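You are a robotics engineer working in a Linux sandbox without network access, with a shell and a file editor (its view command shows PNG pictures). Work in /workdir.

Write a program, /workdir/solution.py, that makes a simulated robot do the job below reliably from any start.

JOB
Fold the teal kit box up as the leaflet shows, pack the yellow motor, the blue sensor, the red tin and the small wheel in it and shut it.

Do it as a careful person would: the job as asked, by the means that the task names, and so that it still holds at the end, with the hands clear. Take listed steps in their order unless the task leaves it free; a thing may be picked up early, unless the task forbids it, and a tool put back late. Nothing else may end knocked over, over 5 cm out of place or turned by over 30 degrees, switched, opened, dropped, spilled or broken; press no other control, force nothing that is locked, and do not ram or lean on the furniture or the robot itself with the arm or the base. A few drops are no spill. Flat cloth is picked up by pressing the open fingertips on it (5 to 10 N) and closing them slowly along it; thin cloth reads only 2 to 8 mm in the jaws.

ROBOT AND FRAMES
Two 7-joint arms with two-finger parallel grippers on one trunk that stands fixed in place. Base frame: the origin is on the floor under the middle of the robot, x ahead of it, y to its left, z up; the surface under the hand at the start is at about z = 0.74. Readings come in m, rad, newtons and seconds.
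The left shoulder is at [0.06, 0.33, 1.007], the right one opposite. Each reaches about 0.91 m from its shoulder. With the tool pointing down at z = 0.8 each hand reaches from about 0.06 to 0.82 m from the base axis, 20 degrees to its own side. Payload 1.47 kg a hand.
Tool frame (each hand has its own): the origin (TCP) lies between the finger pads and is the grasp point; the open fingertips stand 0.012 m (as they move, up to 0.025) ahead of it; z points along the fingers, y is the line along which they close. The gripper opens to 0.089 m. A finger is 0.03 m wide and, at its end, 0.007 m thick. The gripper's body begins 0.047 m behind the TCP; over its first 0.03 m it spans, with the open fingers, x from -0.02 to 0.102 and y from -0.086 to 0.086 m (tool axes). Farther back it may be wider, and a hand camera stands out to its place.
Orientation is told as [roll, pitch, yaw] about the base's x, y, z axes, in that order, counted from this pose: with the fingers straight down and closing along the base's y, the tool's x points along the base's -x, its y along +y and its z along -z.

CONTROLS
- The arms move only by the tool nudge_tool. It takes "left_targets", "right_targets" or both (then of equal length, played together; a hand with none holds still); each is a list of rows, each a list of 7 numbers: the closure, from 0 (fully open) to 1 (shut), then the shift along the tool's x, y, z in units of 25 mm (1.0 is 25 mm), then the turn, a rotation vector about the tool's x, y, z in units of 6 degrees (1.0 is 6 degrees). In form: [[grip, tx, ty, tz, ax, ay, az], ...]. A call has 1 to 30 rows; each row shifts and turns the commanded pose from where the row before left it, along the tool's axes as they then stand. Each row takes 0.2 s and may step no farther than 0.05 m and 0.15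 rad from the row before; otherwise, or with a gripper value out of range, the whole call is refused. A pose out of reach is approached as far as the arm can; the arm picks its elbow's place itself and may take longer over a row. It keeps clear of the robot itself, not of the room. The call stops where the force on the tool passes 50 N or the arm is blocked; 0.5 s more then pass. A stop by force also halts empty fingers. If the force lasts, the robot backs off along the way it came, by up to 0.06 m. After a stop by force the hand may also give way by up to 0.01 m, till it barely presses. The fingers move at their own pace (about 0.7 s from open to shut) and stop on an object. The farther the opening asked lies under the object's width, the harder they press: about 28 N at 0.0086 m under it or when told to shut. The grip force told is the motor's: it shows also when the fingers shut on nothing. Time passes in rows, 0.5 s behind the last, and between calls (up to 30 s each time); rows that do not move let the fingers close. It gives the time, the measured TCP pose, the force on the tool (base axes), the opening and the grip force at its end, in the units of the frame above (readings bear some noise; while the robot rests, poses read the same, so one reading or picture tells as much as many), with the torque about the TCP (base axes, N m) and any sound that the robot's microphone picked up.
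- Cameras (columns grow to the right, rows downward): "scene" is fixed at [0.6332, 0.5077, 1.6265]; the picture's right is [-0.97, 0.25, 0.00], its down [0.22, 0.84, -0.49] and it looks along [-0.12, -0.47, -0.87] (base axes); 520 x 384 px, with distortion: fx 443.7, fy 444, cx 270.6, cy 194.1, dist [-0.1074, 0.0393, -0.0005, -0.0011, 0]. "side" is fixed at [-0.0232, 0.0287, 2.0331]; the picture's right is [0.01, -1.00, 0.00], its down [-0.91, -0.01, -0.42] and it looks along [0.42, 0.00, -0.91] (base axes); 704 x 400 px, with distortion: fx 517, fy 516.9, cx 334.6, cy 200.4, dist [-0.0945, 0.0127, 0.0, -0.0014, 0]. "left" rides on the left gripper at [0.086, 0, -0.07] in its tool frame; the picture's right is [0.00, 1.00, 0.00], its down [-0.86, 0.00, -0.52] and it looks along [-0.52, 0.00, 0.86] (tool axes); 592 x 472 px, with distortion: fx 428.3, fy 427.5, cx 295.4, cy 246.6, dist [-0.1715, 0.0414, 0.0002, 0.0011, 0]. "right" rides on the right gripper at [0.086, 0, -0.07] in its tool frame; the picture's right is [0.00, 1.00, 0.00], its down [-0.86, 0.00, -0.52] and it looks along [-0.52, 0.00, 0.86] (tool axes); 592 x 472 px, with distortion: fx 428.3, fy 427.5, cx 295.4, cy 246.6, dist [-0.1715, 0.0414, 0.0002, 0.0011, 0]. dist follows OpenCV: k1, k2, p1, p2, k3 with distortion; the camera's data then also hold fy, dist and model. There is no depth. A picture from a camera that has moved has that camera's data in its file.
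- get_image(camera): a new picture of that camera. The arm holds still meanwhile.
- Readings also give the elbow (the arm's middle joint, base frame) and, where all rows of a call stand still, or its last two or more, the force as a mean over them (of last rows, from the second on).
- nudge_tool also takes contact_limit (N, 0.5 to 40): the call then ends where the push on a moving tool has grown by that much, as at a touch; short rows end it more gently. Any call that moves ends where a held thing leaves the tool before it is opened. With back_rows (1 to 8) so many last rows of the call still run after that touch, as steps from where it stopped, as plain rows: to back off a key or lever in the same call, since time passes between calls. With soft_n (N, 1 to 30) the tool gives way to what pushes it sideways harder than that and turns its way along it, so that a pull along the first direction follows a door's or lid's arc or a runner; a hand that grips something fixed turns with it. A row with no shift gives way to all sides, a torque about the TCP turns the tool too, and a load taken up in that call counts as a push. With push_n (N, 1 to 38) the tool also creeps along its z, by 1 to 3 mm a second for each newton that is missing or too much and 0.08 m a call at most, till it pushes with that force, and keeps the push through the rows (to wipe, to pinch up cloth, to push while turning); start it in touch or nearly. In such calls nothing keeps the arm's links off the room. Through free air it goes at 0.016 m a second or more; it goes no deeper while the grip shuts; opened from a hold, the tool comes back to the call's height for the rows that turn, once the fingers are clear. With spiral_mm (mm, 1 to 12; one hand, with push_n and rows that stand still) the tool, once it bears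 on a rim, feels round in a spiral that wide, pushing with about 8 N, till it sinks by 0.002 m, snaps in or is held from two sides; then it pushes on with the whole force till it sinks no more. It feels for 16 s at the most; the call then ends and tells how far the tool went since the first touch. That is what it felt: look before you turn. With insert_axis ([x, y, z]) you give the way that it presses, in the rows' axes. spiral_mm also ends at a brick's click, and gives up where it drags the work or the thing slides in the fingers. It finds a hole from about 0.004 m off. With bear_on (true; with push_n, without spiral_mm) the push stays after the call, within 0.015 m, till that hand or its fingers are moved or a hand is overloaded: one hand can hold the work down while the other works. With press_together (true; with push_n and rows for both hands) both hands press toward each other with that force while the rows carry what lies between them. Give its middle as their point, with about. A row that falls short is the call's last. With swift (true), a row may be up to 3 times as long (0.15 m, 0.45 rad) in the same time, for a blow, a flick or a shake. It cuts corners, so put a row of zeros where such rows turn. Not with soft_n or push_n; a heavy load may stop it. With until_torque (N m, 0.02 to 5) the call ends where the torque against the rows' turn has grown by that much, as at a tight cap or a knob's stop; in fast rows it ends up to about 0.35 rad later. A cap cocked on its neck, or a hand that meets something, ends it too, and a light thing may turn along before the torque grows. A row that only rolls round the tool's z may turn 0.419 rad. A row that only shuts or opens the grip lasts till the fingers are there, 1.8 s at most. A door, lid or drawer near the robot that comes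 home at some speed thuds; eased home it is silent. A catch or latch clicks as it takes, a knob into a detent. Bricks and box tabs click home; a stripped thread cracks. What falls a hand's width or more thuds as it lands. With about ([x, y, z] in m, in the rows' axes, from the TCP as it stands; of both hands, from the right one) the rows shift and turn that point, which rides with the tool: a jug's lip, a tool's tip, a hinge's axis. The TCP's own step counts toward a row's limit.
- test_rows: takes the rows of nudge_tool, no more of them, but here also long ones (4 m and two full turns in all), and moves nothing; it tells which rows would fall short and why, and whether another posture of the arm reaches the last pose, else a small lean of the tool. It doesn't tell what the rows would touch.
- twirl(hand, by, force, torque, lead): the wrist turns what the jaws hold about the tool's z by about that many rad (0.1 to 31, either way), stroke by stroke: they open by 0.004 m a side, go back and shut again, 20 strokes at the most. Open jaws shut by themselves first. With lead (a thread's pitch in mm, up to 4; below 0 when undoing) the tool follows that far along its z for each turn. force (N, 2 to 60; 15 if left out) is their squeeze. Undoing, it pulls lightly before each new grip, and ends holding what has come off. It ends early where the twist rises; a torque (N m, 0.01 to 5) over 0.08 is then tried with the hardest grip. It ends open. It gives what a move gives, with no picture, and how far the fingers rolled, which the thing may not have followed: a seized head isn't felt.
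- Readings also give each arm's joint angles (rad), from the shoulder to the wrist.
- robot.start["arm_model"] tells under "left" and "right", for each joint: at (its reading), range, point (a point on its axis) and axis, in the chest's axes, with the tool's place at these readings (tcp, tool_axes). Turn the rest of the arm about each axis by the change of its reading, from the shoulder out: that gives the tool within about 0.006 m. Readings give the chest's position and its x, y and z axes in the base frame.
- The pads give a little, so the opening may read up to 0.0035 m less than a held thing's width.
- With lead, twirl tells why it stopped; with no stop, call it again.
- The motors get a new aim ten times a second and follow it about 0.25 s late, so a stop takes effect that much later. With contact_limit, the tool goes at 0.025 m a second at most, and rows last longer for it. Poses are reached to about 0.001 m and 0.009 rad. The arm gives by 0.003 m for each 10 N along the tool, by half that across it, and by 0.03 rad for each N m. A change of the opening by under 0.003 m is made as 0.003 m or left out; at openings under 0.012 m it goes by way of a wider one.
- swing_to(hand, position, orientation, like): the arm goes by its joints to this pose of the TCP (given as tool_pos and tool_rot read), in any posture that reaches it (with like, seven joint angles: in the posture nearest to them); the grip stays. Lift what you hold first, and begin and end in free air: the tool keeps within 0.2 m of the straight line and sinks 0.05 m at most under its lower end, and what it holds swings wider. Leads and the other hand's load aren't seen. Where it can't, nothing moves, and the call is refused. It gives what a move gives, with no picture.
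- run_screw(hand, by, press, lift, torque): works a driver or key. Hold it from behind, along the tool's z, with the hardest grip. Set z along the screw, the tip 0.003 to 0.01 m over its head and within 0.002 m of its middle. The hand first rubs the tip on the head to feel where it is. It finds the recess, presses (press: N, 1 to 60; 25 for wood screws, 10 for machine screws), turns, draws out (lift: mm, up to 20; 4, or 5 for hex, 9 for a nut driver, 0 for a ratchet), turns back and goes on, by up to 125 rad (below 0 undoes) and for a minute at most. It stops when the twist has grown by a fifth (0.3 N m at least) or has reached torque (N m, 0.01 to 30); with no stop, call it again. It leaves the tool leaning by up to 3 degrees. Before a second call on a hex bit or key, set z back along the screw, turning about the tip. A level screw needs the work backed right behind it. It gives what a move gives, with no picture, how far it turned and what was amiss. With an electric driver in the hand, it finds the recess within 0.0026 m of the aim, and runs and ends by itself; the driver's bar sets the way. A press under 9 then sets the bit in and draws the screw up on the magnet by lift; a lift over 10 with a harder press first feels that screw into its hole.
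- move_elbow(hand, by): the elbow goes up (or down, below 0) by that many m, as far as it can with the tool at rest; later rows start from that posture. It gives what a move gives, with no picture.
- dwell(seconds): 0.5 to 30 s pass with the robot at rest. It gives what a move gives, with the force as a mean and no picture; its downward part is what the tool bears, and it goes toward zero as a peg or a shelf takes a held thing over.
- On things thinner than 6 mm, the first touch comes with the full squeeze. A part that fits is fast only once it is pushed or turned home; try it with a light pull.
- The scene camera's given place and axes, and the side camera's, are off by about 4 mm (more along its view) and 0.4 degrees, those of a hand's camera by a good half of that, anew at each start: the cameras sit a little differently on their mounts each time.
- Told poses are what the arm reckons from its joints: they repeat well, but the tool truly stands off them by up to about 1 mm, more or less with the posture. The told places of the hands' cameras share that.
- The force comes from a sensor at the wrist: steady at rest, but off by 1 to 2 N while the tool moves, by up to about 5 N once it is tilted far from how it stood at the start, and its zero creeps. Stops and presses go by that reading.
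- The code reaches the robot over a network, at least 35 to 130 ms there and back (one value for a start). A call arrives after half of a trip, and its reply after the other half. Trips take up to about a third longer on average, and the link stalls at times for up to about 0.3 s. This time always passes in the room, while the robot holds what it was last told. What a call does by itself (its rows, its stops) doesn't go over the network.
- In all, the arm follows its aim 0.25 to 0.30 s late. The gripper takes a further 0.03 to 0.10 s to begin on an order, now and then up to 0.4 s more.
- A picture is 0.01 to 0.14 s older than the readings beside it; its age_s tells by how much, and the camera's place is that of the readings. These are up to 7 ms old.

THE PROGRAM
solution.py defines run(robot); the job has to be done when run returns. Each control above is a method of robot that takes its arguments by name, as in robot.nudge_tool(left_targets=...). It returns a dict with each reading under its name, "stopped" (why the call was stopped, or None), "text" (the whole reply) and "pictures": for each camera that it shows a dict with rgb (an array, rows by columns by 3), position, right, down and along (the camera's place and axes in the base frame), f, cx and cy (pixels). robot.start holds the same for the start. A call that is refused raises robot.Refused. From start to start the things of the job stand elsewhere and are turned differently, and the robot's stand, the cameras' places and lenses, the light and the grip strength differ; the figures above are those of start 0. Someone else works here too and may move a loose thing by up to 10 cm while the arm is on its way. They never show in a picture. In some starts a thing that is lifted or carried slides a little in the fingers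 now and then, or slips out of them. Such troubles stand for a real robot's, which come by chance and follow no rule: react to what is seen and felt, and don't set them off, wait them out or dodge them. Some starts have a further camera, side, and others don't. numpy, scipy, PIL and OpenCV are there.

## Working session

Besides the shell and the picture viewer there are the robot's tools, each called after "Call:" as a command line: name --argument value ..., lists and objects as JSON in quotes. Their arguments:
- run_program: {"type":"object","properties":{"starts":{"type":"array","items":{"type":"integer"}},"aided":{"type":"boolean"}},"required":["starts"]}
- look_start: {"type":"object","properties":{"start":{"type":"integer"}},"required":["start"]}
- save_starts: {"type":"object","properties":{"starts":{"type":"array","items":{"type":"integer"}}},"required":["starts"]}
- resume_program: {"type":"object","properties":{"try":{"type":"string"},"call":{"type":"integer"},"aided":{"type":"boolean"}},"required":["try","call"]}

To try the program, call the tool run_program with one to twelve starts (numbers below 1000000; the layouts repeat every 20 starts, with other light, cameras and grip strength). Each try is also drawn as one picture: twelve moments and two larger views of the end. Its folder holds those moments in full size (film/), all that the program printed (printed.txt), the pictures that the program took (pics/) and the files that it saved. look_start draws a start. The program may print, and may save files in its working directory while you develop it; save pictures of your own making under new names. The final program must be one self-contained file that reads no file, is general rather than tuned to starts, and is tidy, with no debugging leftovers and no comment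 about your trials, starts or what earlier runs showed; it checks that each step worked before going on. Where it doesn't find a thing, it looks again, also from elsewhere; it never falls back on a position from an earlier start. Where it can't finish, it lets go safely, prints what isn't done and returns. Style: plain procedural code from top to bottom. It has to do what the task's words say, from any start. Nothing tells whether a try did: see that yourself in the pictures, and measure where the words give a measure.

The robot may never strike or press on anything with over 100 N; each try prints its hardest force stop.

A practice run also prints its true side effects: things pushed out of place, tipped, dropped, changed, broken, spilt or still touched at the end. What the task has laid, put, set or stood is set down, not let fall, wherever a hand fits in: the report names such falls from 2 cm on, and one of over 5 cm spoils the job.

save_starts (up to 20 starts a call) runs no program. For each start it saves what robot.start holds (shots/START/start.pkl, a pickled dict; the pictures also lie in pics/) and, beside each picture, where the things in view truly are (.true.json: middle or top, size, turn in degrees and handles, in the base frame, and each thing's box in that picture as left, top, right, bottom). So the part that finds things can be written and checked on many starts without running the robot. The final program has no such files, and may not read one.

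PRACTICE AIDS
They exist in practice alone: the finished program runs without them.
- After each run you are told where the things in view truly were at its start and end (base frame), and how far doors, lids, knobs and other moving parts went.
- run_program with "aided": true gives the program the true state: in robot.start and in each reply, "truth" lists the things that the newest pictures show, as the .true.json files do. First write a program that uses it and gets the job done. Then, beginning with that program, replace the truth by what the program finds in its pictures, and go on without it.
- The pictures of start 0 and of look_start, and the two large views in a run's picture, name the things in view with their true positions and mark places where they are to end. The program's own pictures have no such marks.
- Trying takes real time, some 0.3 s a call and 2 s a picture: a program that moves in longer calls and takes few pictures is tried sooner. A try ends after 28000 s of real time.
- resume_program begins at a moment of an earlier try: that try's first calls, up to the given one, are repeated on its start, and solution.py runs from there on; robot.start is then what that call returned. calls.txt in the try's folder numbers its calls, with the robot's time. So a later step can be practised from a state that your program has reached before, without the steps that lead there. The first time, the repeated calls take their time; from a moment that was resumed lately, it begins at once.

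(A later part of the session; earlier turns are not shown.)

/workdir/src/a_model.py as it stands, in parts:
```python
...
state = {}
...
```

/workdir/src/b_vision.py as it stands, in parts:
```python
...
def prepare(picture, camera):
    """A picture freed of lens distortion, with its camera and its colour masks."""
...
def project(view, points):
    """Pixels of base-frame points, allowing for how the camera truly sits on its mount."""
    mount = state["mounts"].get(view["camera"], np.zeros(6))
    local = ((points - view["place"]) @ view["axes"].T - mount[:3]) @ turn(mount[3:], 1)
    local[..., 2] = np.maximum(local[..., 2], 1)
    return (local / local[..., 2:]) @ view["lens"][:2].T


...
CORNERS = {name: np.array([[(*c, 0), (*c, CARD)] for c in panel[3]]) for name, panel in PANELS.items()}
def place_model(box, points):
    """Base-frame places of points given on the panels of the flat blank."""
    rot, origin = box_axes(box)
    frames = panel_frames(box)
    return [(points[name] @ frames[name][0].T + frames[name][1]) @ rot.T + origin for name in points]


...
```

```bash
cd /workdir && cat src/c_motion.py
```

```text
# ---------------------------------------------------------------- moving the hands

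OPEN = 88.8
TOOL_DOWN = np.diag([-1.0, 1.0, -1.0])
SHOULDER = {LEFT: vec(60, 330, 1007), RIGHT: vec(60, -330, 1007)}
OWN_SIDE = {LEFT: 1, RIGHT: -1}
OTHER = {LEFT: RIGHT, RIGHT: LEFT}
STIFFNESS = 1.7  # N for each mm that a hand is held off its aim


def upright(heading):
    """Fingers straight down, with the hand's camera toward this heading (0 is X, 90 is Y)."""
    return turn(Z, heading - 180) @ TOOL_DOWN


def lean(heading, angle):
    """The turn that tips the top of a tool toward this heading."""
    return turn(toward(heading + 90), angle)


def tip(width, finger=0, edge=0):
    """In tool axes: the middle of the fingertips, or of one pad's end.  They advance as they close."""
    return vec(edge, finger * width / 2, np.sqrt(55 ** 2 - (width / 2 - 9) ** 2) - 29.9)


def station(place, rot, width, finger=0, edge=0):
    """The TCP's pose and the opening that put the fingertips at a place of the box frame."""
    axes, origin = box_axes()
    return origin + axes @ (place - rot @ tip(width, finger, edge)), axes @ rot, width


def measured(hand):
    reading = state["reading"]
    rot = Rotation.from_euler("xyz", reading[hand + "_tool_rot"]).as_matrix() @ TOOL_DOWN
    return 1000 * np.array(reading[hand + "_tool_pos"]), rot


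def opening(hand):
    return 1000 * state["reading"][hand + "_opening"]


def fingertip(hand, finger=0, edge=0):
    """Where the fingertips are in the box frame."""
    axes, origin = box_axes()
    position, rot = measured(hand)
    return axes.T @ (position + rot @ tip(opening(hand), finger, edge) - origin)


def force(hand):
    """The force on the tool, in the box frame."""
    return box_axes()[0].T @ np.array(state["reading"][hand + "_contact_force"])


def closure(width):
    return float(np.clip(1 - width / OPEN, 0, 1))


def nudge(hand, rows, **options):
    state["reading"] = state["robot"].nudge_tool(**{hand + "_targets": rows}, **options)
    state["heard"] += state["reading"]["text"]
    return state["reading"]["stopped"]


def wait(seconds):
    state["reading"] = state["robot"].dwell(seconds=seconds)


def between(a, b, share):
    swing = Rotation.from_matrix(a[1].T @ b[1]).as_rotvec()
    return (a[0] + share * (b[0] - a[0]), a[1] @ Rotation.from_rotvec(share * swing).as_matrix(),
            a[2] + share * (b[2] - a[2]))


def angle_between(a, b):
    return np.degrees(Rotation.from_matrix(a.T @ b).magnitude())


def rows_along(path):
    return [[closure(b[2]), *map(float, a[1].T @ (b[0] - a[0]) / 25),
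             *map(float, Rotation.from_matrix(a[1].T @ b[1]).as_rotvec(degrees=True) / 6)]
            for a, b in zip(path, path[1:])]


def move(hand, *stations, step=30, **options):
    """Take a hand through the stations in short rows.  Tells whether a contact limit ended that."""
    path = [state["aim"][hand]]
    for goal in stations:
        last = path[-1]
        count = max(np.linalg.norm(goal[0] - last[0]) / step, angle_between(last[1], goal[1]) / 7,
                    abs(goal[2] - last[2]) / 20, 1)
        count = int(np.ceil(count - 0.01))
        path += [between(last, goal, (i + 1) / count) for i in range(count)]
    while len(path) > 1:
        part = path[:31]
        stopped = nudge(hand, rows_along(part), **options)
        if not stopped:
            state["aim"][hand], path = part[-1], path[len(part) - 1:]
            continue
        position, rot = measured(hand)
        passed = [(row, between(a, b, share)) for row, (a, b) in enumerate(zip(part, part[1:]))
                  for share in np.linspace(0, 1, 21)]
        row, nearest = min(passed, key=lambda entry: np.linalg.norm(entry[1][0] - position))
        on_line = "row's line" in state["reading"]["text"]
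        state["aim"][hand] = nearest if on_line else (position, rot, nearest[2])
        if "left the tool" in stopped and not state["carrying"]:
            path = [state["aim"][hand]] + path[row + 1:]
        elif "contact_limit" in options and "left the tool" not in stopped:
            return True
        else:
            raise Setback(f"the {hand} hand was stopped: {stopped}")
    return False


def shifted(hand, shift, width=None):
    """The hand's present aim, shifted in the box frame."""
    position, rot, now = state["aim"][hand]
    return position + box_axes()[0] @ shift, rot, now if width is None else width


def set_grip(hand, width):
    move(hand, shifted(hand, np.zeros(3), width))


def swing(hand, position, rot):
    """Go by the joints to a pose in free air, with the elbow up."""
    reach = position - SHOULDER[hand]
    bearing = np.arctan2(reach[1], reach[0])
    roll = (bearing - np.arctan2(rot[1, 0], rot[0, 0]) + np.pi) % (2 * np.pi) - np.pi
    sign = -OWN_SIDE[hand]
    state["reading"] = state["robot"].swing_to(
        hand=hand, position=list(map(float, position / 1000)),
        orientation=list(map(float, Rotation.from_matrix(rot @ TOOL_DOWN).as_euler("xyz"))),
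        like=[float(sign * bearing), 0.3, 0.0, 1.9, 0.0, 1.0, float(sign * roll)])
    state["aim"][hand] = (position, rot, state["aim"][hand][2])


def push(hand, newtons, way, **options):
    _, rot, width = state["aim"][hand]
    nudge(hand, [[closure(width), 0, 0, 0, 0, 0, 0]] * 6, push_n=newtons,
          insert_axis=list(map(float, rot.T @ way / np.linalg.norm(way))), **options)


def press(hand, newtons, bias=(0, 0, 0)):
    """Bear down on what the hand touches and keep that push.

    The arm yields away from its shoulder under load, so the push leans toward it."""
    home = (SHOULDER[hand] - measured(hand)[0]) * [1, 1, 0]
    state["pressing"][hand] = 0.47 * home / np.linalg.norm(home) - Z + box_axes()[0] @ bias
    push(hand, newtons, state["pressing"][hand], bear_on=True)


def rise(hand, height=110):
    """Ease off a kept push and lift the fingertips straight up to this height."""
    if hand in state["pressing"]:
        push(hand, 2, state["pressing"].pop(hand))
    for _ in range(2):
        state["aim"][hand] = (*measured(hand), state["aim"][hand][2])
        gap = height - fingertip(hand)[2]
        if gap > 3:
            move(hand, shifted(hand, min(gap, 10) * Z), shifted(hand, gap * Z), step=20)


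def travel(hand, goal, height=110):
    """Go up, across above the box and gently down to a station."""
    rise(hand, height)
    drop = height - (goal[0][2] + goal[1][2] @ tip(goal[2]) - state["table"])
    move(hand, (goal[0] + max(drop, 0) * Z, *goal[1:]), step=40)
    if drop > 0 and move(hand, goal, step=10, contact_limit=8):
        raise Setback(f"something is under the {hand} hand")
    if np.linalg.norm(measured(hand)[0] - goal[0]) > 6:
        raise Setback(f"the {hand} hand did not reach its place")


def touch_down(hand, place, rot, edge=0, margin=8):
    """Set the shut fingertips on what lies at a place."""
    travel(hand, station(place + (margin + 2) * Z, rot, 0, edge=edge))
    if not move(hand, station(place - margin * Z, rot, 0, edge=edge), step=2, contact_limit=3):
        raise Setback(f"the {hand} hand found nothing to bear on")


def parking(hand):
    return vec(400, 340 * OWN_SIDE[hand], state["table"] + 290), upright(90 * OWN_SIDE[hand])


def park(hand):
    position, rot = parking(hand)
    rise(hand, 130)
    move(hand, (position, rot, state["aim"][hand][2]), step=40)


# ---------------------------------------------------------------- looking

def snap(camera):
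    return prepare(state["robot"].get_image(camera=camera)["pictures"][camera], camera)


def look(hand, x, y, height, heading):
    """A picture from a hand that stands, fingers down, at this place of the box frame."""
    goal = station(vec(x, y, height), upright(heading), OPEN)
    rise(hand, min(height, 130))
    move(hand, goal, goal, goal, step=40)
    return snap(hand)


def locate(hand, spot, *panels):
    """Measure the box's pose and these panels' angles.  Tells how far the box lay from where it was thought."""
    before = state["box"]
    x, y, height, heading = spot
    for higher, turned in ((0, 0), (60, 0), (100, -30 * OWN_SIDE[hand])):
        view = look(hand, x, y, height + higher, heading + turned)
        box = before
        for searched in (False, True):
            if searched:
                box = search_box([view, snap("scene")], before, before["yaw"] + np.arange(-45, 46, 3))
            box = fit_box([view], box)
            for name in panels:
                box[name] = scan_fold([view], box, name)
            box = fit_box([view], box, panels)
            if fits(view, box):
                state["box"] = box
                return np.hypot(box["x"] - before["x"], box["y"] - before["y"])
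    raise Setback("the box is not seen as it should be")
```

```bash
cd /workdir && cat src/e_fold.py src/g_main.py
```

```text
# ---------------------------------------------------------------- finding the blank

def survey():
    """Find the flat blank, feel the table's height and learn how the hands' cameras sit."""
    for hand in HANDS:
        park(hand)
    for heading in (90, 45, 0):
        if heading != 90:
            for hand in HANDS:
                position, _ = parking(hand)
                move(hand, (position + 80 * X, upright(heading * OWN_SIDE[hand]), OPEN), step=40)
        views = [snap(camera) for camera in (LEFT, RIGHT, "scene")]
        state["box"] = fit_box(views, search_box(views, {}, range(-180, 180, 4)))
        if sum(agreement(view, state["box"])[0] for view in views) > 60:
            break
    else:
        raise Setback("the blank was not found")
    touch_down(RIGHT, CARD * Z, upright(-90 - state["box"]["yaw"] / 2), margin=35)
    state["table"] += fingertip(RIGHT)[2] - CARD
    views = []
    for hand, y in ((RIGHT, -230), (LEFT, 100)):
        views += [look(hand, 0, y, 240, 90 * OWN_SIDE[hand]), look(hand, 70, y / 2, 270, 0)]
        park(hand)
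    box = fit_box(views, search_box(views, {}, state["box"]["yaw"] + np.arange(-45, 46, 3)), cameras=HANDS)
    if not all(fits(view, box) for view in views):
        raise Setback("the pictures of the blank do not agree")
    state["box"] = box
    state["edge"] = find_table_edge(views) or box["x"] - 190


# ---------------------------------------------------------------- folding

def hold_down(hand, x, y, crosswise=False):
    """Pin the card to the table with the shut fingers, leaning to the hand's own side."""
    heading = 90 * OWN_SIDE[hand] - state["box"]["yaw"] / 2
    touch_down(hand, vec(x, y, CARD), lean(heading, 25) @ upright(0 if crosswise else heading),
               0 if crosswise else 15)
    press(hand, 36)


def hold_rim(newtons):
    """Pin the box by the rim of its front wall, clear of the lid's way."""
    touch_down(LEFT, vec(0, 76, 59), lean(90, 22) @ upright(90), -15)
    press(LEFT, newtons, -0.25 * Y)


def confirm_place(hand, spot, *panels):
    """With the box pinned, make sure that it lay where the holding hand went for it."""
    if locate(hand, spot, *panels) > 8:
        raise Setback("the box has been moved")


def confirm_fold(hand, spot, wanted, *loose):
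    """Look at panels just folded.  wanted: name -> (usual angle, least angle that will do)."""
    state["box"].update({name: usual for name, (usual, _) in wanted.items()})
    locate(hand, spot, *wanted, *loose)
    for name, (_, least) in wanted.items():
        if state["box"][name] < least:
            raise Setback(f"the {name} stands at only {state['box'][name]:.0f} degrees")


def panel_arc(camera, crease, outward):
    """Stations of the outer pad's end round a crease, by fold angle, radius and the tool's lean."""
    finger = 1 if cos(camera - 90 - outward) > 0 else -1

    def at(fold, radius, tilt, width=OPEN):
        place = crease + radius * (cos(fold) * toward(outward) + sin(fold) * Z)
        return station(place, lean(outward, tilt) @ upright(camera), width, finger)
    return at, finger


def lift_edge(hand, camera, crease, outward, length, tilt=22, most=16, clear=8):
    """Press an open finger on a flat panel's edge and lift that by friction, until the pad is behind it."""
    at, finger = panel_arc(camera, crease + 8 * Z, outward)
    travel(hand, at(0, length + clear, 3))
    if not move(hand, shifted(hand, -13 * Z), step=2, contact_limit=2):
        raise Setback("there is no table beside the card's edge")
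    at, _ = panel_arc(camera, vec(*crease[:2], fingertip(hand, finger)[2] - 0.3), outward)
    move(hand, at(0, length + clear - 1, 3), at(0, length - 5, 3), step=2)
    radius, reached = length - 5, 0
    for fold, newtons in ((0, 10), (7, 13), (15, 16), (27, 16)):
        move(hand, *[at(a, radius, 3) for a in np.linspace(reached, fold, 5)[1:]])
        reached = fold
        for _ in range(2):
            missing = min(newtons, most) - np.hypot(force(hand) @ toward(outward), force(hand)[2] * (fold > 0))
            if missing > 1 and radius > length - 17:
                radius -= min(missing / STIFFNESS, 4)
                move(hand, at(fold, radius, 3), step=1.5)
    move(hand, *[at(a, np.interp(a, (45, 70), (radius, length - 10)), np.interp(a, (40, 70), (3, tilt)))
                 for a in np.linspace(30, 70, 14)], step=6)


def fold_panel(hand, camera, crease, outward, length, angle, tilt=22, width=OPEN):
    """Lift a flat panel and hold it folded to this angle; its crease keeps three fifths of that."""
    lift_edge(hand, camera, crease, outward, length, tilt)
    at, finger = panel_arc(camera, crease + CARD / 2 * Z, outward)

    def arc(first, last, count):
        return [at(fold, length - 9, tilt, np.interp(fold, (70, 100), (OPEN, width)))
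                for fold in np.linspace(first, last, count)]
    aim = angle - 3
    move(hand, *arc(75, aim, 14), step=8)
    for _ in range(10):
        wait(3)
        reached = fingertip(hand, finger) - crease - CARD / 2 * Z
        missing = angle - np.degrees(np.arctan2(reached[2], reached @ toward(outward)))
        if missing < 1:
            break
        aim += np.clip(min(0.7 * missing, 15 - np.linalg.norm(force(hand))), 0, 6)
        move(hand, *arc(aim, aim, 1), step=2)
    wait(15)
    move(hand, *arc(aim, min(55, angle / 2), 10), step=10)


def ears_of(side):
    return [f"{SIDE_NAME[side]} {end} ear" for end in END_NAME.values()]


def fold_side(side):
    """One hand pins the floor while the other folds a side wall up."""
    yaw = state["box"]["yaw"]
    hand = LEFT if side == NEAR and yaw < 8 or side == FAR and yaw > 8 else RIGHT
    own = OWN_SIDE[hand]
    spot = (side * 40, own * 150, 220, 90 * own)
    hold_down(OTHER[hand], -side * 30, -own * 28)
    confirm_place(hand, spot)
    fold_panel(hand, 90 * own, vec(side * SIDE_X, own * 35, 0), 90 - side * 90, 53.3, 152)
    state["box"].update(dict.fromkeys(ears_of(side), -20))
    confirm_fold(hand, spot, {SIDE_NAME[side] + " side": (90, 80)}, *ears_of(side))
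    for hand in HANDS:
        park(hand)


def pinch(place, rot):
    """Take a standing wall between the left hand's fingers."""
    travel(LEFT, station(place, rot, 45))
    move(LEFT, station(place, rot, 0))
    set_grip(LEFT, 0)


def bring_box(side):
    """Slide the blank by its standing side wall to where both hands reach all of it, square to the robot."""
    goal = {"x": state["edge"] + 174, "y": -100, "yaw": 0}
    place = vec(side * SIDE_X, 0, 30)
    pinch(place, upright(90))
    state["box"].update(goal)
    move(LEFT, station(place + Z, upright(90), 0), step=8)
    set_grip(LEFT, 40)
    if locate(LEFT, (0, 150, 220, 90), SIDE_NAME[side] + " side", *ears_of(side)) > 12 \
            or abs(state["box"]["yaw"]) > 5:
        raise Setback("the blank did not follow the hand")
    park(LEFT)


def fold_ear(hand, side, end):
    """Sweep the shut fingertips round an ear's crease, low down, until it lies near its side wall."""
    def at(fold):
        along, normal = vec(-side * sin(fold), end * cos(fold), 0), vec(side * cos(fold), end * sin(fold), 0)
        place = vec(side * (SIDE_X + 1), end * 79, 14) + 40 * along \
            + (1.3 + 15 * abs(cos(fold)) + 7 * abs(sin(fold))) * normal
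        rot = lean(90 - 90 * side, np.interp(fold, (60, 160), (0, -8))) @ lean(90 * end, 24 * max(sin(fold), 0))
        return station(place, rot @ upright(0), 0)
    travel(hand, at(-62), 85)
    move(hand, *[at(fold) for fold in np.linspace(-50, 160, 22)], step=8)
    wait(3)
    move(hand, *[at(fold) for fold in np.linspace(150, 60, 8)], step=12)


def square_side(side):
    """Push a side wall upright; its crease's friction then keeps it at the steep end of its play."""
    at, _ = panel_arc(90, vec(side * SIDE_X, 45, CARD / 2), 90 - 90 * side)
    travel(LEFT, at(50, 52, 10), 85)
    move(LEFT, *[at(fold, 44, 10) for fold in (60, 75, 90)], step=5)
    move(LEFT, at(75, 46, 10), at(55, 52, 10), step=3)


def fold_front_ears():
    spot = (0, 150, 220, 90)
    hold_down(RIGHT, 0, -60)
    confirm_place(LEFT, spot, "near side", "far side")
    for side in (NEAR, FAR):
        fold_ear(LEFT, side, FRONT)
    for side in (NEAR, FAR):
        square_side(side)
    confirm_fold(LEFT, spot, {"near side": (90, 85), "far side": (90, 85),
                              "near front ear": (90, 70), "far front ear": (90, 70)})


def raise_front_wall():
    lift_edge(LEFT, 0, vec(0, 138.5, 0), 90, 55.5)
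    at, _ = panel_arc(0, vec(0, FRONT_Y, CARD / 2), 90)
    move(LEFT, *[at(fold, np.interp(fold, (35, 70), (86, 93)), 22) for fold in np.linspace(35, 105, 18)], step=9)
    move(LEFT, *[at(fold, 95, 22) for fold in np.linspace(100, 45, 8)], step=14)
    confirm_fold(LEFT, (60, 170, 230, 0), {"front": (45, 25)}, "rim", "inner")


def roll_inner_wall():
    """Raise the front wall with one finger and roll the inner wall over it, while the other finger backs it."""
    def at(y, z, tilt, outer_y):
        return station(vec(45, y, z), lean(90, tilt) @ upright(0), (outer_y - y) / cos(tilt), 1)

    def over(fold):
        y = np.interp(fold, (40, 65, 85, 135, 180), (85, 84, 93, 87, 77)) - 42 * sin(fold) + 1.3 * cos(fold)
        z = np.interp(fold, (140, 180), (60, 57)) + 42 * cos(fold) + 1.3 * sin(fold)
        outer_y = max(y + 40, 90) if fold < 90 else np.interp(fold, (90, 135, 180), (90, 88, 84))
        return at(y, z, np.interp(fold, (80, 150), (30, 0)), outer_y)
    rising = [(FRONT_Y + 94 * cos(fold), 94 * sin(fold)) for fold in np.linspace(40, 100, 13)]
    travel(LEFT, at(178, 58, 30, 222), 125)
    move(LEFT, *[at(y, z, 30, y + 44) for y, z in rising], step=9)
    move(LEFT, *[over(fold) for fold in np.linspace(40, 180, 19)], step=4)
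    move(LEFT, station(*FRONT_GRIP, 0))
    set_grip(LEFT, 0)


FRONT_GRIP = (vec(50, 78.6, 17), lean(0, 10) @ upright(0))


def click_tabs():
    """With the doubled wall pinched by the left hand, press its rim until the tabs click into their slots."""
    state["heard"] = ""
    touch_down(RIGHT, vec(-62, 77, 58), lean(180, 20) @ upright(-90))
    press(RIGHT, 36, -0.25 * Y)
    for _ in range(6):
        if "click" in state["heard"] or force(LEFT)[2] > 32:
            break
        move(LEFT, shifted(LEFT, -4 * Z), step=1)
    set_grip(LEFT, 30)
    wait(3)
    rise(RIGHT)
    if "click" not in state["heard"]:
        raise Setback("the tabs did not click into their slots")
    state["box"].update(front=90, rim=90, inner=90)
    park(RIGHT)


def fold_front():
    raise_front_wall()
    roll_inner_wall()
    click_tabs()


def fold_back_ears():
    """Slide the box leftward by its front wall and keep hold of it while the back ears go in."""
    spot = (0, -200, 220, -90)
    pinch(*FRONT_GRIP)
    state["box"]["y"] = 0
    move(LEFT, station(*FRONT_GRIP, 0), step=8)
    locate(RIGHT, spot, "near back ear", "far back ear")
    for side in (NEAR, FAR):
        fold_ear(RIGHT, side, BACK)
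    confirm_fold(RIGHT, spot, {"near back ear": (90, 70), "far back ear": (90, 70)})
    park(RIGHT)
    set_grip(LEFT, 40)


def fold_lid_edges():
    """The wings are set upright so that they find their own way in; the flap keeps its spring to hold the lid."""
    spot = (0, -330, 210, -90)
    hold_down(LEFT, 0, -160, crosswise=True)
    confirm_place(RIGHT, spot)
    for side in (FAR, NEAR):
        fold_panel(RIGHT, -90, vec(side * WING_X, -238, 0), 90 - 90 * side, 45.5, 152, 11 + 11 * side, 32)
        confirm_fold(RIGHT, spot, {SIDE_NAME[side] + " wing": (90, 84)})
    fold_panel(RIGHT, 0, vec(0, FLAP_Y, 0), -90, 44.5, 97)
    confirm_fold(RIGHT, spot, {"flap": (56, 35)})


def raise_back_wall():
    """Lift the lid by its far end, then push the back wall up at the lid's root, the hand beside the lid."""
    spot = (110, -170, 290, 0)
    hold_rim(30)
    confirm_place(RIGHT, spot)
    crease, length = vec(0, LID_Y, 0), LID_Y - FLAP_Y + 1.5
    lift_edge(RIGHT, 0, crease, -90, length, most=8, clear=40)
    at, _ = panel_arc(0, crease, -90)
    move(RIGHT, at(80, length - 10, 22), step=8)
    wait(10)
    move(RIGHT, *[at(fold, length - 10, 22) for fold in np.linspace(75, 40, 6)], at(25, length + 45, 22), step=10)
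    rise(RIGHT, 170)
    confirm_fold(RIGHT, spot, {"lid": (32, 20)})

    def behind(angle, radius):
        place = vec(72, BACK_Y - radius * cos(angle), 1.3 + radius * sin(angle))
        return station(place, lean(-90, 33) @ upright(-90), OPEN, 1, -15)
    travel(RIGHT, behind(6, 225), 170)
    move(RIGHT, behind(15, 68), step=8)
    move(RIGHT, *[behind(angle, 66) for angle in np.linspace(19, 104, 18)], step=3)
    wait(15)
    move(RIGHT, *[behind(angle, 66) for angle in np.linspace(104, 45, 10)], behind(35, 130), step=5)
    rise(RIGHT, 260)
    state["box"]["lid"] = 37
    confirm_fold(RIGHT, spot, {"back": (50, 35)}, "lid")
    park(RIGHT)
    park(LEFT)


def shut_lid():
    """The right fingertips lie flat on the lid's root and roll it down, while the left hand tucks the flap in."""
    def on_root(wall):
        hinge = vec(0, BACK_Y - 53.1 * cos(wall), 1.3 + 53.1 * sin(wall))
        return station(hinge + turn(X, 35) @ vec(0, 20, 2), lean(-90, 35) @ upright(-90), 0, edge=-15)

    def roll(angle):
        position, rot, width = state["aim"][RIGHT]
        axes, origin = box_axes()
        pivot = origin + axes @ vec(0, BACK_Y, 56)
        rolled = axes @ turn(X, -angle) @ axes.T
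        move(RIGHT, (pivot + rolled @ (position - pivot), rolled @ rot, width), step=1)

    def at_flap(y, tilt=0):
        return station(vec(0, y, 63 + tilt / 2), lean(90, tilt) @ upright(90), 0, edge=-15)
    hold_rim(25)
    confirm_place(RIGHT, (110, -170, 290, 0), "back", "lid")
    move(RIGHT, station(vec(0, -260, 270), lean(-90, 35) @ upright(-90), 0))
    travel(RIGHT, on_root(20), 100)
    move(RIGHT, *[on_root(wall) for wall in np.linspace(30, 90, 13)], step=4)
    press(RIGHT, 18, 0.15 * Y)
    rise(LEFT, 66)
    move(LEFT, at_flap(120, 22), at_flap(115))
    roll(13)
    move(LEFT, at_flap(70), step=3)
    roll(12)
    move(LEFT, at_flap(100), step=3)
    roll(12)
    wait(3)
    for hand in (RIGHT, LEFT):
        park(hand)
    state["box"].update(back=89, flap=88)
    confirm_fold(LEFT, (0, 200, 150, 90), {"lid": (92, 86)})
    park(LEFT)


# ---------------------------------------------------------------- the job

def fold_sides():
    rot, origin = box_axes()
    room = min((origin + rot @ vec(-147, y, 0))[0] for y in (35, -35)) - state["edge"]
    first = NEAR if room > 20 else FAR
    fold_side(first)
    bring_box(first)
    fold_side(-first)


def begin(robot):
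    state.update(robot=robot, reading=robot.start, table=740.0, box={"x": 450, "y": 0, "yaw": 0}, mounts={},
                 heard="", carrying=False, pressing={})
    state["aim"] = {hand: (*measured(hand), OPEN) for hand in HANDS}
    for hand in HANDS:
        swing(hand, *parking(hand))


STEPS = [survey, fold_sides, fold_front_ears, fold_front, fold_back_ears, fold_lid_edges, raise_back_wall, shut_lid]
```

```bash
cd /workdir && cat dev/head.py dev/mk.py dev/sheet.py
```

```text
import pickle, traceback, time
np.set_printoptions(precision=1, suppress=True, linewidth=200)
TRUE = {}
NAMES = {'left side':'far side','right side':'near side','left front ear':'far front ear','right front ear':'near front ear','left back ear':'far back ear','right back ear':'near back ear','front wall':'front','wall top':'rim','inner wall':'inner','back wall':'back','lid':'lid','lid flap':'flap','left lid wing':'far wing','right lid wing':'near wing'}
SHORT = {v: ''.join(w[0] for w in v.split()) if ' ' in v else v for v in NAMES.values()}
LOG = open('log.txt', 'w', buffering=1); SHOWN = {}; LOOKS = []
def true_box():
    b = TRUE['teal kit box']; A = [(0, 0)]; B = [np.array(b['centre'][:2]) * 1000]
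    for n, k in {'back wall': (0, -81.6), 'front wall': (0, 81.6), 'left side': (94, 0.9), 'right side': (-94, 0.9)}.items():
        if n in TRUE and TRUE[n]['n'] == b['n'] and 'pivot' in TRUE[n]: A.append(k); B.append(np.array(TRUE[n]['pivot'][:2]) * 1000)
    A = np.array(A, float); B = np.array(B); a = A - A.mean(0); c = B - B.mean(0)
    yaw = np.degrees(np.arctan2((a[:, 0] * c[:, 1] - a[:, 1] * c[:, 0]).sum(), (a * c).sum())) if len(A) > 3 else (b['yaw'] % 360) - 180
    o = B.mean(0) - turn(Z, yaw)[:2, :2] @ A.mean(0)
    return dict(x=o[0], y=o[1], yaw=yaw, **{v: TRUE[n]['now'] for n, v in NAMES.items() if n in TRUE})
def changes():
    if 'teal kit box' not in TRUE: return ''
    t = true_box(); b = state['box']
    s = ' d(%.0f,%.0f,%.1f)' % (t['x'] - b['x'], t['y'] - b['y'], t['yaw'] - b['yaw'])
    if TRUE['teal kit box']['tilt']: s += ' TILT%g' % TRUE['teal kit box']['tilt']
    for n, k in SHORT.items():
        if n in t and abs(t[n] - SHOWN.get(k, 0)) > 1.4: s += ' %s=%.0f' % (k, t[n]); SHOWN[k] = t[n]
    return s
class Spy:
    def __init__(s, robot, n): s.r = robot; s.n = n; s.start = robot.start; s.Refused = robot.Refused; s.see(robot.start)
    def see(s, r):
        for t in r.get('truth') or []: TRUE[t['name'].replace('teal kit box ', '')] = dict(t, n=s.n)
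    def __getattr__(s, name):
        def call(**kw):
            r = getattr(s.r, name)(**kw); s.n += 1; s.see(r)
            who = [f.name for f in traceback.extract_stack()[:-1] if f.filename.endswith('solution.py') and f.name not in ('nudge', 'run', 'call', 'wrapped', 'attempt')]
            line = '%d %s' % (s.n, '>'.join(who[-3:]))
            if name not in ('get_image', 'test_rows'):
                old = state['reading']; state['reading'] = r
                for h in HANDS:
                    if h + '_targets' in kw or kw.get('hand') == h or (name == 'dwell' and fingertip(h)[2] < 100):
                        line += ' %s%s F%s o%.0f' % (h[0], fingertip(h), force(h), opening(h))
                state['reading'] = old
                for l in r['text'].split('\n'):
                    if not any(l.startswith(k) for k in ('t:', 'left_', 'right_', 'chest', 'truth', 'stops so far')) and 'joints allow' not in l and 'as much as was asked' not in l and not ('contact_limit' in kw and "row's line" in l) and ('push_n' not in kw or 'limit' in l or 'heard' in l):
                        line += '\n   | ' + l[:230]
            LOG.write(line + changes() + '\n')
            return r
        return call
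_snap = snap
def snap(camera):
    picture = state['robot'].get_image(camera=camera)['pictures'][camera]
    LOOKS.append(dict(n=state['robot'].n, camera=camera, picture=picture, box=dict(state['box']), table=state['table'], mounts=dict(state['mounts']),
                      true=true_box() if 'teal kit box' in TRUE else None, items={k: v for k, v in TRUE.items() if k.split()[-1] in ('motor', 'sensor', 'tin', 'wheel')}))
    return prepare(picture, camera)
_locate = locate
def locate(hand, spot, *panels):
    before = dict(state['box']); moved = None
    try: moved = _locate(hand, spot, *panels)
    except Setback as e:
        if not CHEAT: raise
        LOG.write('  LOCATE FAILED %s\n' % e)
    LOOKS[-1]['panels'] = panels; b = state['box']
    s = '  LOCATE %d %s' % (state['robot'].n, [agreement(prepare(l['picture'], l['camera']), b) for l in LOOKS[-1:]])
    if 'teal kit box' in TRUE:
        t = true_box()
        s += ' err(%.1f,%.1f,%.1f) ' % tuple(b[k] - t[k] for k in POSE_SPREAD) + ' '.join('%s %.0f/%.0f' % (SHORT[p], b[p], t.get(p, -99)) for p in panels)
        if CHEAT: state['box'] = {**b, **t}; moved = np.hypot(t['x'] - before['x'], t['y'] - before['y'])
    LOG.write(s + '\n')
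    return moved
def mark(name):
    keep = {k: v for k, v in state.items() if k not in ('robot', 'reading')}
    keep['reading'] = {k: v for k, v in state['reading'].items() if k not in ('pictures', 'truth', 'arm_model')}
    keep['heard'] = ''
    pickle.dump((state['robot'].n, keep, TRUE), open('mark_%s.pkl' % name, 'wb'))
def run(robot):
    steps = STEPS; done = []
    try:
        if RESUME:
            import base64
            n, keep, T = pickle.loads(base64.b64decode(RESUME)); TRUE.update(T); state.update(keep); state['robot'] = Spy(robot, n)
            steps = STEPS[[s.__name__ for s in STEPS].index(FIRST):]
        else:
            begin(Spy(robot, 0))
        for step in steps:
            mark(step.__name__); LOG.write('== %s\n' % step.__name__)
            step(); done.append(step.__name__)
            if step is survey: LOG.write('  SURVEY table %.1f edge %.0f %s %s\n' % (state['table'], state['edge'], changes(), state['mounts']))
            if step.__name__ == LAST: break
    except Exception as e:
        LOG.write(traceback.format_exc()); print('FAILED after', done[-1:], state['robot'].n, repr(e)[:200])
    pickle.dump(LOOKS, open('looks.pkl', 'wb'))
    if 'teal kit box' in TRUE: t = true_box(); print('ALL', ' '.join('%s=%.0f' % (k, t[n]) for n, k in SHORT.items() if n in t))
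#!/usr/bin/env python3
"""mk.py [cheat] [last=step] [from=try:step]: build dev solution.py;  mk.py final: build the plain one"""
import sys,glob,base64,pickle
src=''.join(open(f).read() for f in sorted(glob.glob('/workdir/src/*.py')))
A=dict((a.split('=')+[1])[:2] for a in sys.argv[1:])
if 'final' in A: code=src
else:
    res='None'; first=None
    if 'from' in A:
        t,first=A['from'].split(':')
        f=glob.glob(f'/workdir/runs/{t}*/**/mark_{first}.pkl',recursive=True)[0]
        d=open(f,'rb').read(); res=repr(base64.b64encode(d).decode()); print('try',f.split('/')[3],'call',pickle.loads(d)[0])
    code=src+f'\nRESUME={res}\nFIRST={first!r}\nLAST={A.get("last")!r}\nCHEAT={"cheat" in A}\n'+open('/workdir/dev/head.py').read()
compile(code,'solution.py','exec'); open('/workdir/solution.py','w').write(code)
import sys,glob
from PIL import Image
# sheet.py run cam crop(l,t,r,b) cols scale [first last]
run,cam=sys.argv[1:3]; crop=tuple(map(int,sys.argv[3].split(','))); cols=int(sys.argv[4]); sc=float(sys.argv[5])
fs=sorted(glob.glob(f'/workdir/runs/{run}*/pics/*_{cam}.png'))
if len(sys.argv)>6: fs=fs[int(sys.argv[6]):int(sys.argv[7])]
ims=[Image.open(f).crop(crop) for f in fs]; w,h=int(ims[0].width*sc),int(ims[0].height*sc)
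S=Image.new('RGB',(w*cols,h*((len(ims)+cols-1)//cols)))
for i,m in enumerate(ims): S.paste(m.resize((w,h),Image.LANCZOS),(i%cols*w,i//cols*h))
S.save('/workdir/dev/a.png'); print([f.split('/')[-1] for f in fs])
```

```bash
cd /workdir && ls runs | tail -5 && ls runs/045* | head -40 && grep -E "LOCATE|SURVEY|==" runs/045*/log.txt; nproc; cat dev/vt.py; ls shots shots/0 shots/0/pics
```

```text
041_start0
042_start0
043_start0
044_start0
045_start0
calls.txt
film
film.png
log.txt
looks.pkl
mark_fold_back_ears.pkl
mark_fold_front.pkl
mark_fold_front_ears.pkl
mark_fold_lid_edges.pkl
mark_fold_sides.pkl
mark_raise_back_wall.pkl
mark_shut_lid.pkl
mark_survey.pkl
pics
printed.txt
solution.py
== survey
  SURVEY table 740.4 edge 294  d(1,2,0.1) {'left': array([ 0.3, -0.5, -1. ,  0.3,  0.2, -0.4]), 'right': array([-3. ,  1.5, -0. ,  0. ,  0.1, -0.3])}
== fold_sides
  LOCATE 27 [(145, np.float64(0.0))] err(-0.4,-1.1,0.2) 
  LOCATE 53 [(133, np.float64(0.0))] err(-0.2,-1.0,0.4) ns 90/87 nfe -12/-12 nbe -8/-12
  LOCATE 66 [(180, np.float64(0.0))] err(-0.4,-1.3,0.3) ns 90/87 nfe -12/-12 nbe -13/-12
  LOCATE 73 [(132, np.float64(0.0))] err(0.5,-1.1,0.5) 
  LOCATE 104 [(145, np.float64(0.0003063292332343654))] err(2.3,-1.9,-0.0) fs 94/90 ffe -22/-24 fbe -24/-24
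== fold_front_ears
  LOCATE 114 [(175, np.float64(0.0004172586109262148))] err(-0.4,-1.0,0.2) ns 90/87 fs 93/90
  LOCATE 138 [(175, np.float64(0.0007055186080532874))] err(-0.3,-0.9,0.3) ns 90/87 fs 93/90 nfe 53/90 ffe 40/90
== fold_front
  LOCATE 158 [(107, np.float64(0.00712270477776236))] err(0.9,-1.4,0.3) front 32/33 rim 2/1 inner 33/29
== fold_back_ears
  LOCATE 186 [(158, np.float64(0.003109373715327867))] err(-1.3,-0.3,0.6) nbe -8/-12 fbe -24/-24
  LOCATE 200 [(163, np.float64(0.0))] err(0.2,-0.7,0.3) nbe 89/90 fbe 89/91
== fold_lid_edges
  LOCATE 209 [(146, np.float64(0.0))] err(-1.0,-0.3,0.3) 
  LOCATE 234 [(144, np.float64(0.0))] err(-1.2,-0.4,0.4) fw 93/89
  LOCATE 262 [(117, np.float64(0.0))] err(-1.2,-0.3,0.2) nw 92/88
  LOCATE 285 [(88, np.float64(6.216489237703007e-05))] err(-0.8,0.2,0.3) flap 59/56
== raise_back_wall
  LOCATE 294 [(212, np.float64(0.002539598478648115))] err(-0.3,-0.7,0.3) 
  LOCATE 309 [(196, np.float64(0.003382974368852558))] err(-0.1,-0.4,0.4) lid 34/32
  LOCATE 320 [(123, np.float64(0.0037476032769740283))] err(-0.5,-0.5,0.1) back 50/78 lid 36/37
== shut_lid
  LOCATE 330 [(124, np.float64(0.004110744150094863))] err(-0.7,-0.5,0.1) back 49/49 lid 36/37
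  LOCATE 351 [(81, np.float64(0.001762324362943558))] err(-0.5,-0.2,0.3) lid 92/93
2
import pickle,json,time
exec(open('src/a_model.py').read()+open('src/b_vision.py').read())
state['table']=740
def truth(i):
    T={}
    import glob
    for f in glob.glob(f'shots/{i}/pics/*.true.json'):
        for t in json.load(open(f))['things']: T[t['name'].replace('teal kit box ','')]=t
    return T
def truebox(T):
    A=[];B=[]
    for n,t in T.items():
        k={'back wall':(0,-81.6),'front wall':(0,81.6),'lid':(0,-134.7),'lid flap':(0,-287.5),'inner wall':(0,141.2)}.get(n)
        if k: A.append(k); B.append(np.array(t['pivot'][:2])*1000)
    A.append((0,0)); B.append(np.array(T['teal kit box']['centre'][:2])*1000)
    A=np.array(A,float);B=np.array(B); a=A-A.mean(0); b=B-B.mean(0)
    yaw=np.degrees(np.arctan2((a[:,0]*b[:,1]-a[:,1]*b[:,0]).sum(),(a*b).sum()))
    o=B.mean(0)-turn(Z,yaw)[:2,:2]@A.mean(0); return np.array([*o,yaw])
if __name__=='__main__':
  np.set_printoptions(precision=1,suppress=True)
  for i in range(20):
    s=pickle.load(open(f'shots/{i}/start.pkl','rb')); t0=time.time()
    V={c:prepare(p) for c,p in s['pictures'].items()}
    vs=[V[c] for c in('scene','left','right')]
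    b,sc=search_blank(vs); tb=truebox(truth(i)); t1=time.time()
    f=lambda b:np.array([b['x'],b['y'],b['yaw']])-tb
    b1,n1=fit_box([V['scene']],b,dict(x=20,y=20,yaw=5)); b2,n2=fit_box([V['right']],b,dict(x=20,y=20,yaw=5))
    print(i,'%.2f'%sc,f(b),f(b1),n1,f(b2),n2,[find_table_edge([V[c]]) for c in V],'%.1f %.1f'%(t1-t0,time.time()-t1))
shots:
0
1
10
11
12
13
14
15
16
17
18
19
2
3
4
5
6
7
8
9

shots/0:
pics
start.pkl

shots/0/pics:
000_left.json
000_left.png
000_left.true.json
000_right.json
000_right.png
000_right.true.json
000_scene.json
000_scene.png
000_scene.true.json
000_side.json
000_side.png
000_side.true.json
```

```bash
cd /workdir && cat > dev/lk.py <<'EOF'
import pickle,glob,sys
import numpy as np, cv2
from PIL import Image
exec(open('/workdir/src/a_model.py').read()+open('/workdir/src/b_vision.py').read())
np.set_printoptions(precision=1,suppress=True,linewidth=200)
def looks(run):
    return pickle.load(open(glob.glob(f'/workdir/runs/{run}*/looks.pkl')[0],'rb'))
def use(l):
    state['table']=l['table']; state['mounts']=dict(l['mounts']); state['box']=dict(l['box'])
    return prepare(l['picture'],l['camera'])
def rgb(v): return np.clip(np.dstack(v['rgb']),0,255).astype(np.uint8)
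def sheet(ims,cols,name='/workdir/dev/a.png'):
    h=max(i.shape[0] for i in ims); w=max(i.shape[1] for i in ims)
    S=np.zeros((h*((len(ims)+cols-1)//cols),w*cols,3),np.uint8)
    for k,i in enumerate(ims): S[k//cols*h:k//cols*h+i.shape[0],k%cols*w:k%cols*w+i.shape[1]]=i
    Image.fromarray(S).save(name)
def overlay(v,box,sc=1):
    im=cv2.resize(rgb(v),None,fx=sc,fy=sc,interpolation=cv2.INTER_CUBIC)
    for p in place_model(box,CORNERS):
        px=(project(v,p.mean(1))+.5)*sc-.5
        cv2.polylines(im,[np.round(np.clip(px,-9999,9999)*16).astype(np.int32)],True,(255,0,255),1,shift=4)
    return im
EOF
cat > dev/t1.py <<'EOF'
exec(open('/workdir/dev/lk.py').read())
L=looks('045'); print([(l['n'],l['camera']) for l in L])
ims=[]
for l in L:
    if l['n'] in (138,200,104,262):
        v=use(l); ims.append(l['picture']['rgb'])
sheet(ims,2)
EOF
python3 dev/t1.py
```

```text
[(5, 'left'), (6, 'right'), (7, 'scene'), (13, 'right'), (15, 'right'), (18, 'left'), (20, 'left'), (27, 'left'), (53, 'left'), (66, 'left'), (73, 'right'), (104, 'right'), (114, 'left'), (138, 'left'), (158, 'left'), (186, 'right'), (200, 'right'), (209, 'right'), (234, 'right'), (262, 'right'), (285, 'right'), (294, 'right'), (309, 'right'), (320, 'right'), (330, 'right'), (351, 'left')]
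```

View /workdir/dev/a.png

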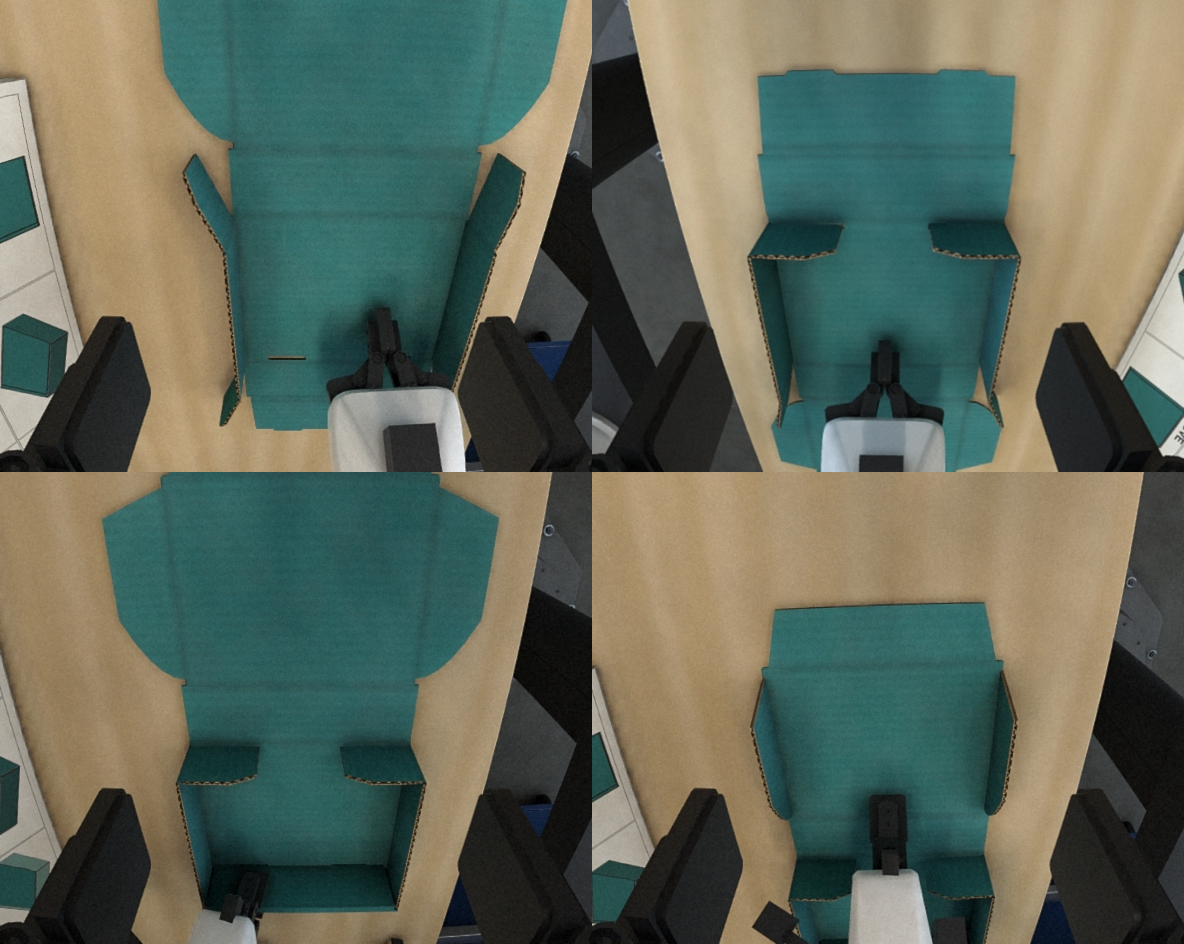

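```bash
cd /workdir && cat > dev/t1.py <<'EOF'
exec(open('/workdir/dev/lk.py').read())
ims=[]
for i in (0,1,2,3,5,6):
    s=pickle.load(open(f'shots/{i}/start.pkl','rb')); ims.append(s['pictures']['left']['rgb'])
sheet(ims,3)
import json
for t in json.load(open('shots/0/pics/000_left.true.json'))['things']:
    if 'teal' not in t['name']: print(t)
EOF
python3 dev/t1.py
```

```text
{'name': 'yellow motor', 'centre': [0.362, 0.253, 0.749], 'size': [0.063, 0.032, 0.019], 'yaw': -110.0, 'tilt': 0, 'foot_top_z': [0.74, 0.759], 'box': [24, -12, 106, 29]}
{'name': 'blue sensor', 'centre': [0.461, 0.3, 0.749], 'size': [0.048, 0.025, 0.019], 'yaw': -99.0, 'tilt': 0, 'foot_top_z': [0.74, 0.759], 'box': [108, 104, 176, 152]}
{'name': 'red tin', 'centre': [0.535, 0.246, 0.749], 'size': [0.044, 0.044, 0.018], 'yaw': -95.0, 'tilt': 0, 'foot_top_z': [0.74, 0.758], 'box': [63, 190, 121, 247]}
{'name': 'small wheel', 'centre': [0.648, 0.285, 0.749], 'size': [0.054, 0.054, 0.018], 'yaw': -108.0, 'tilt': 0, 'foot_top_z': [0.74, 0.758], 'box': [129, 297, 190, 350]}
```

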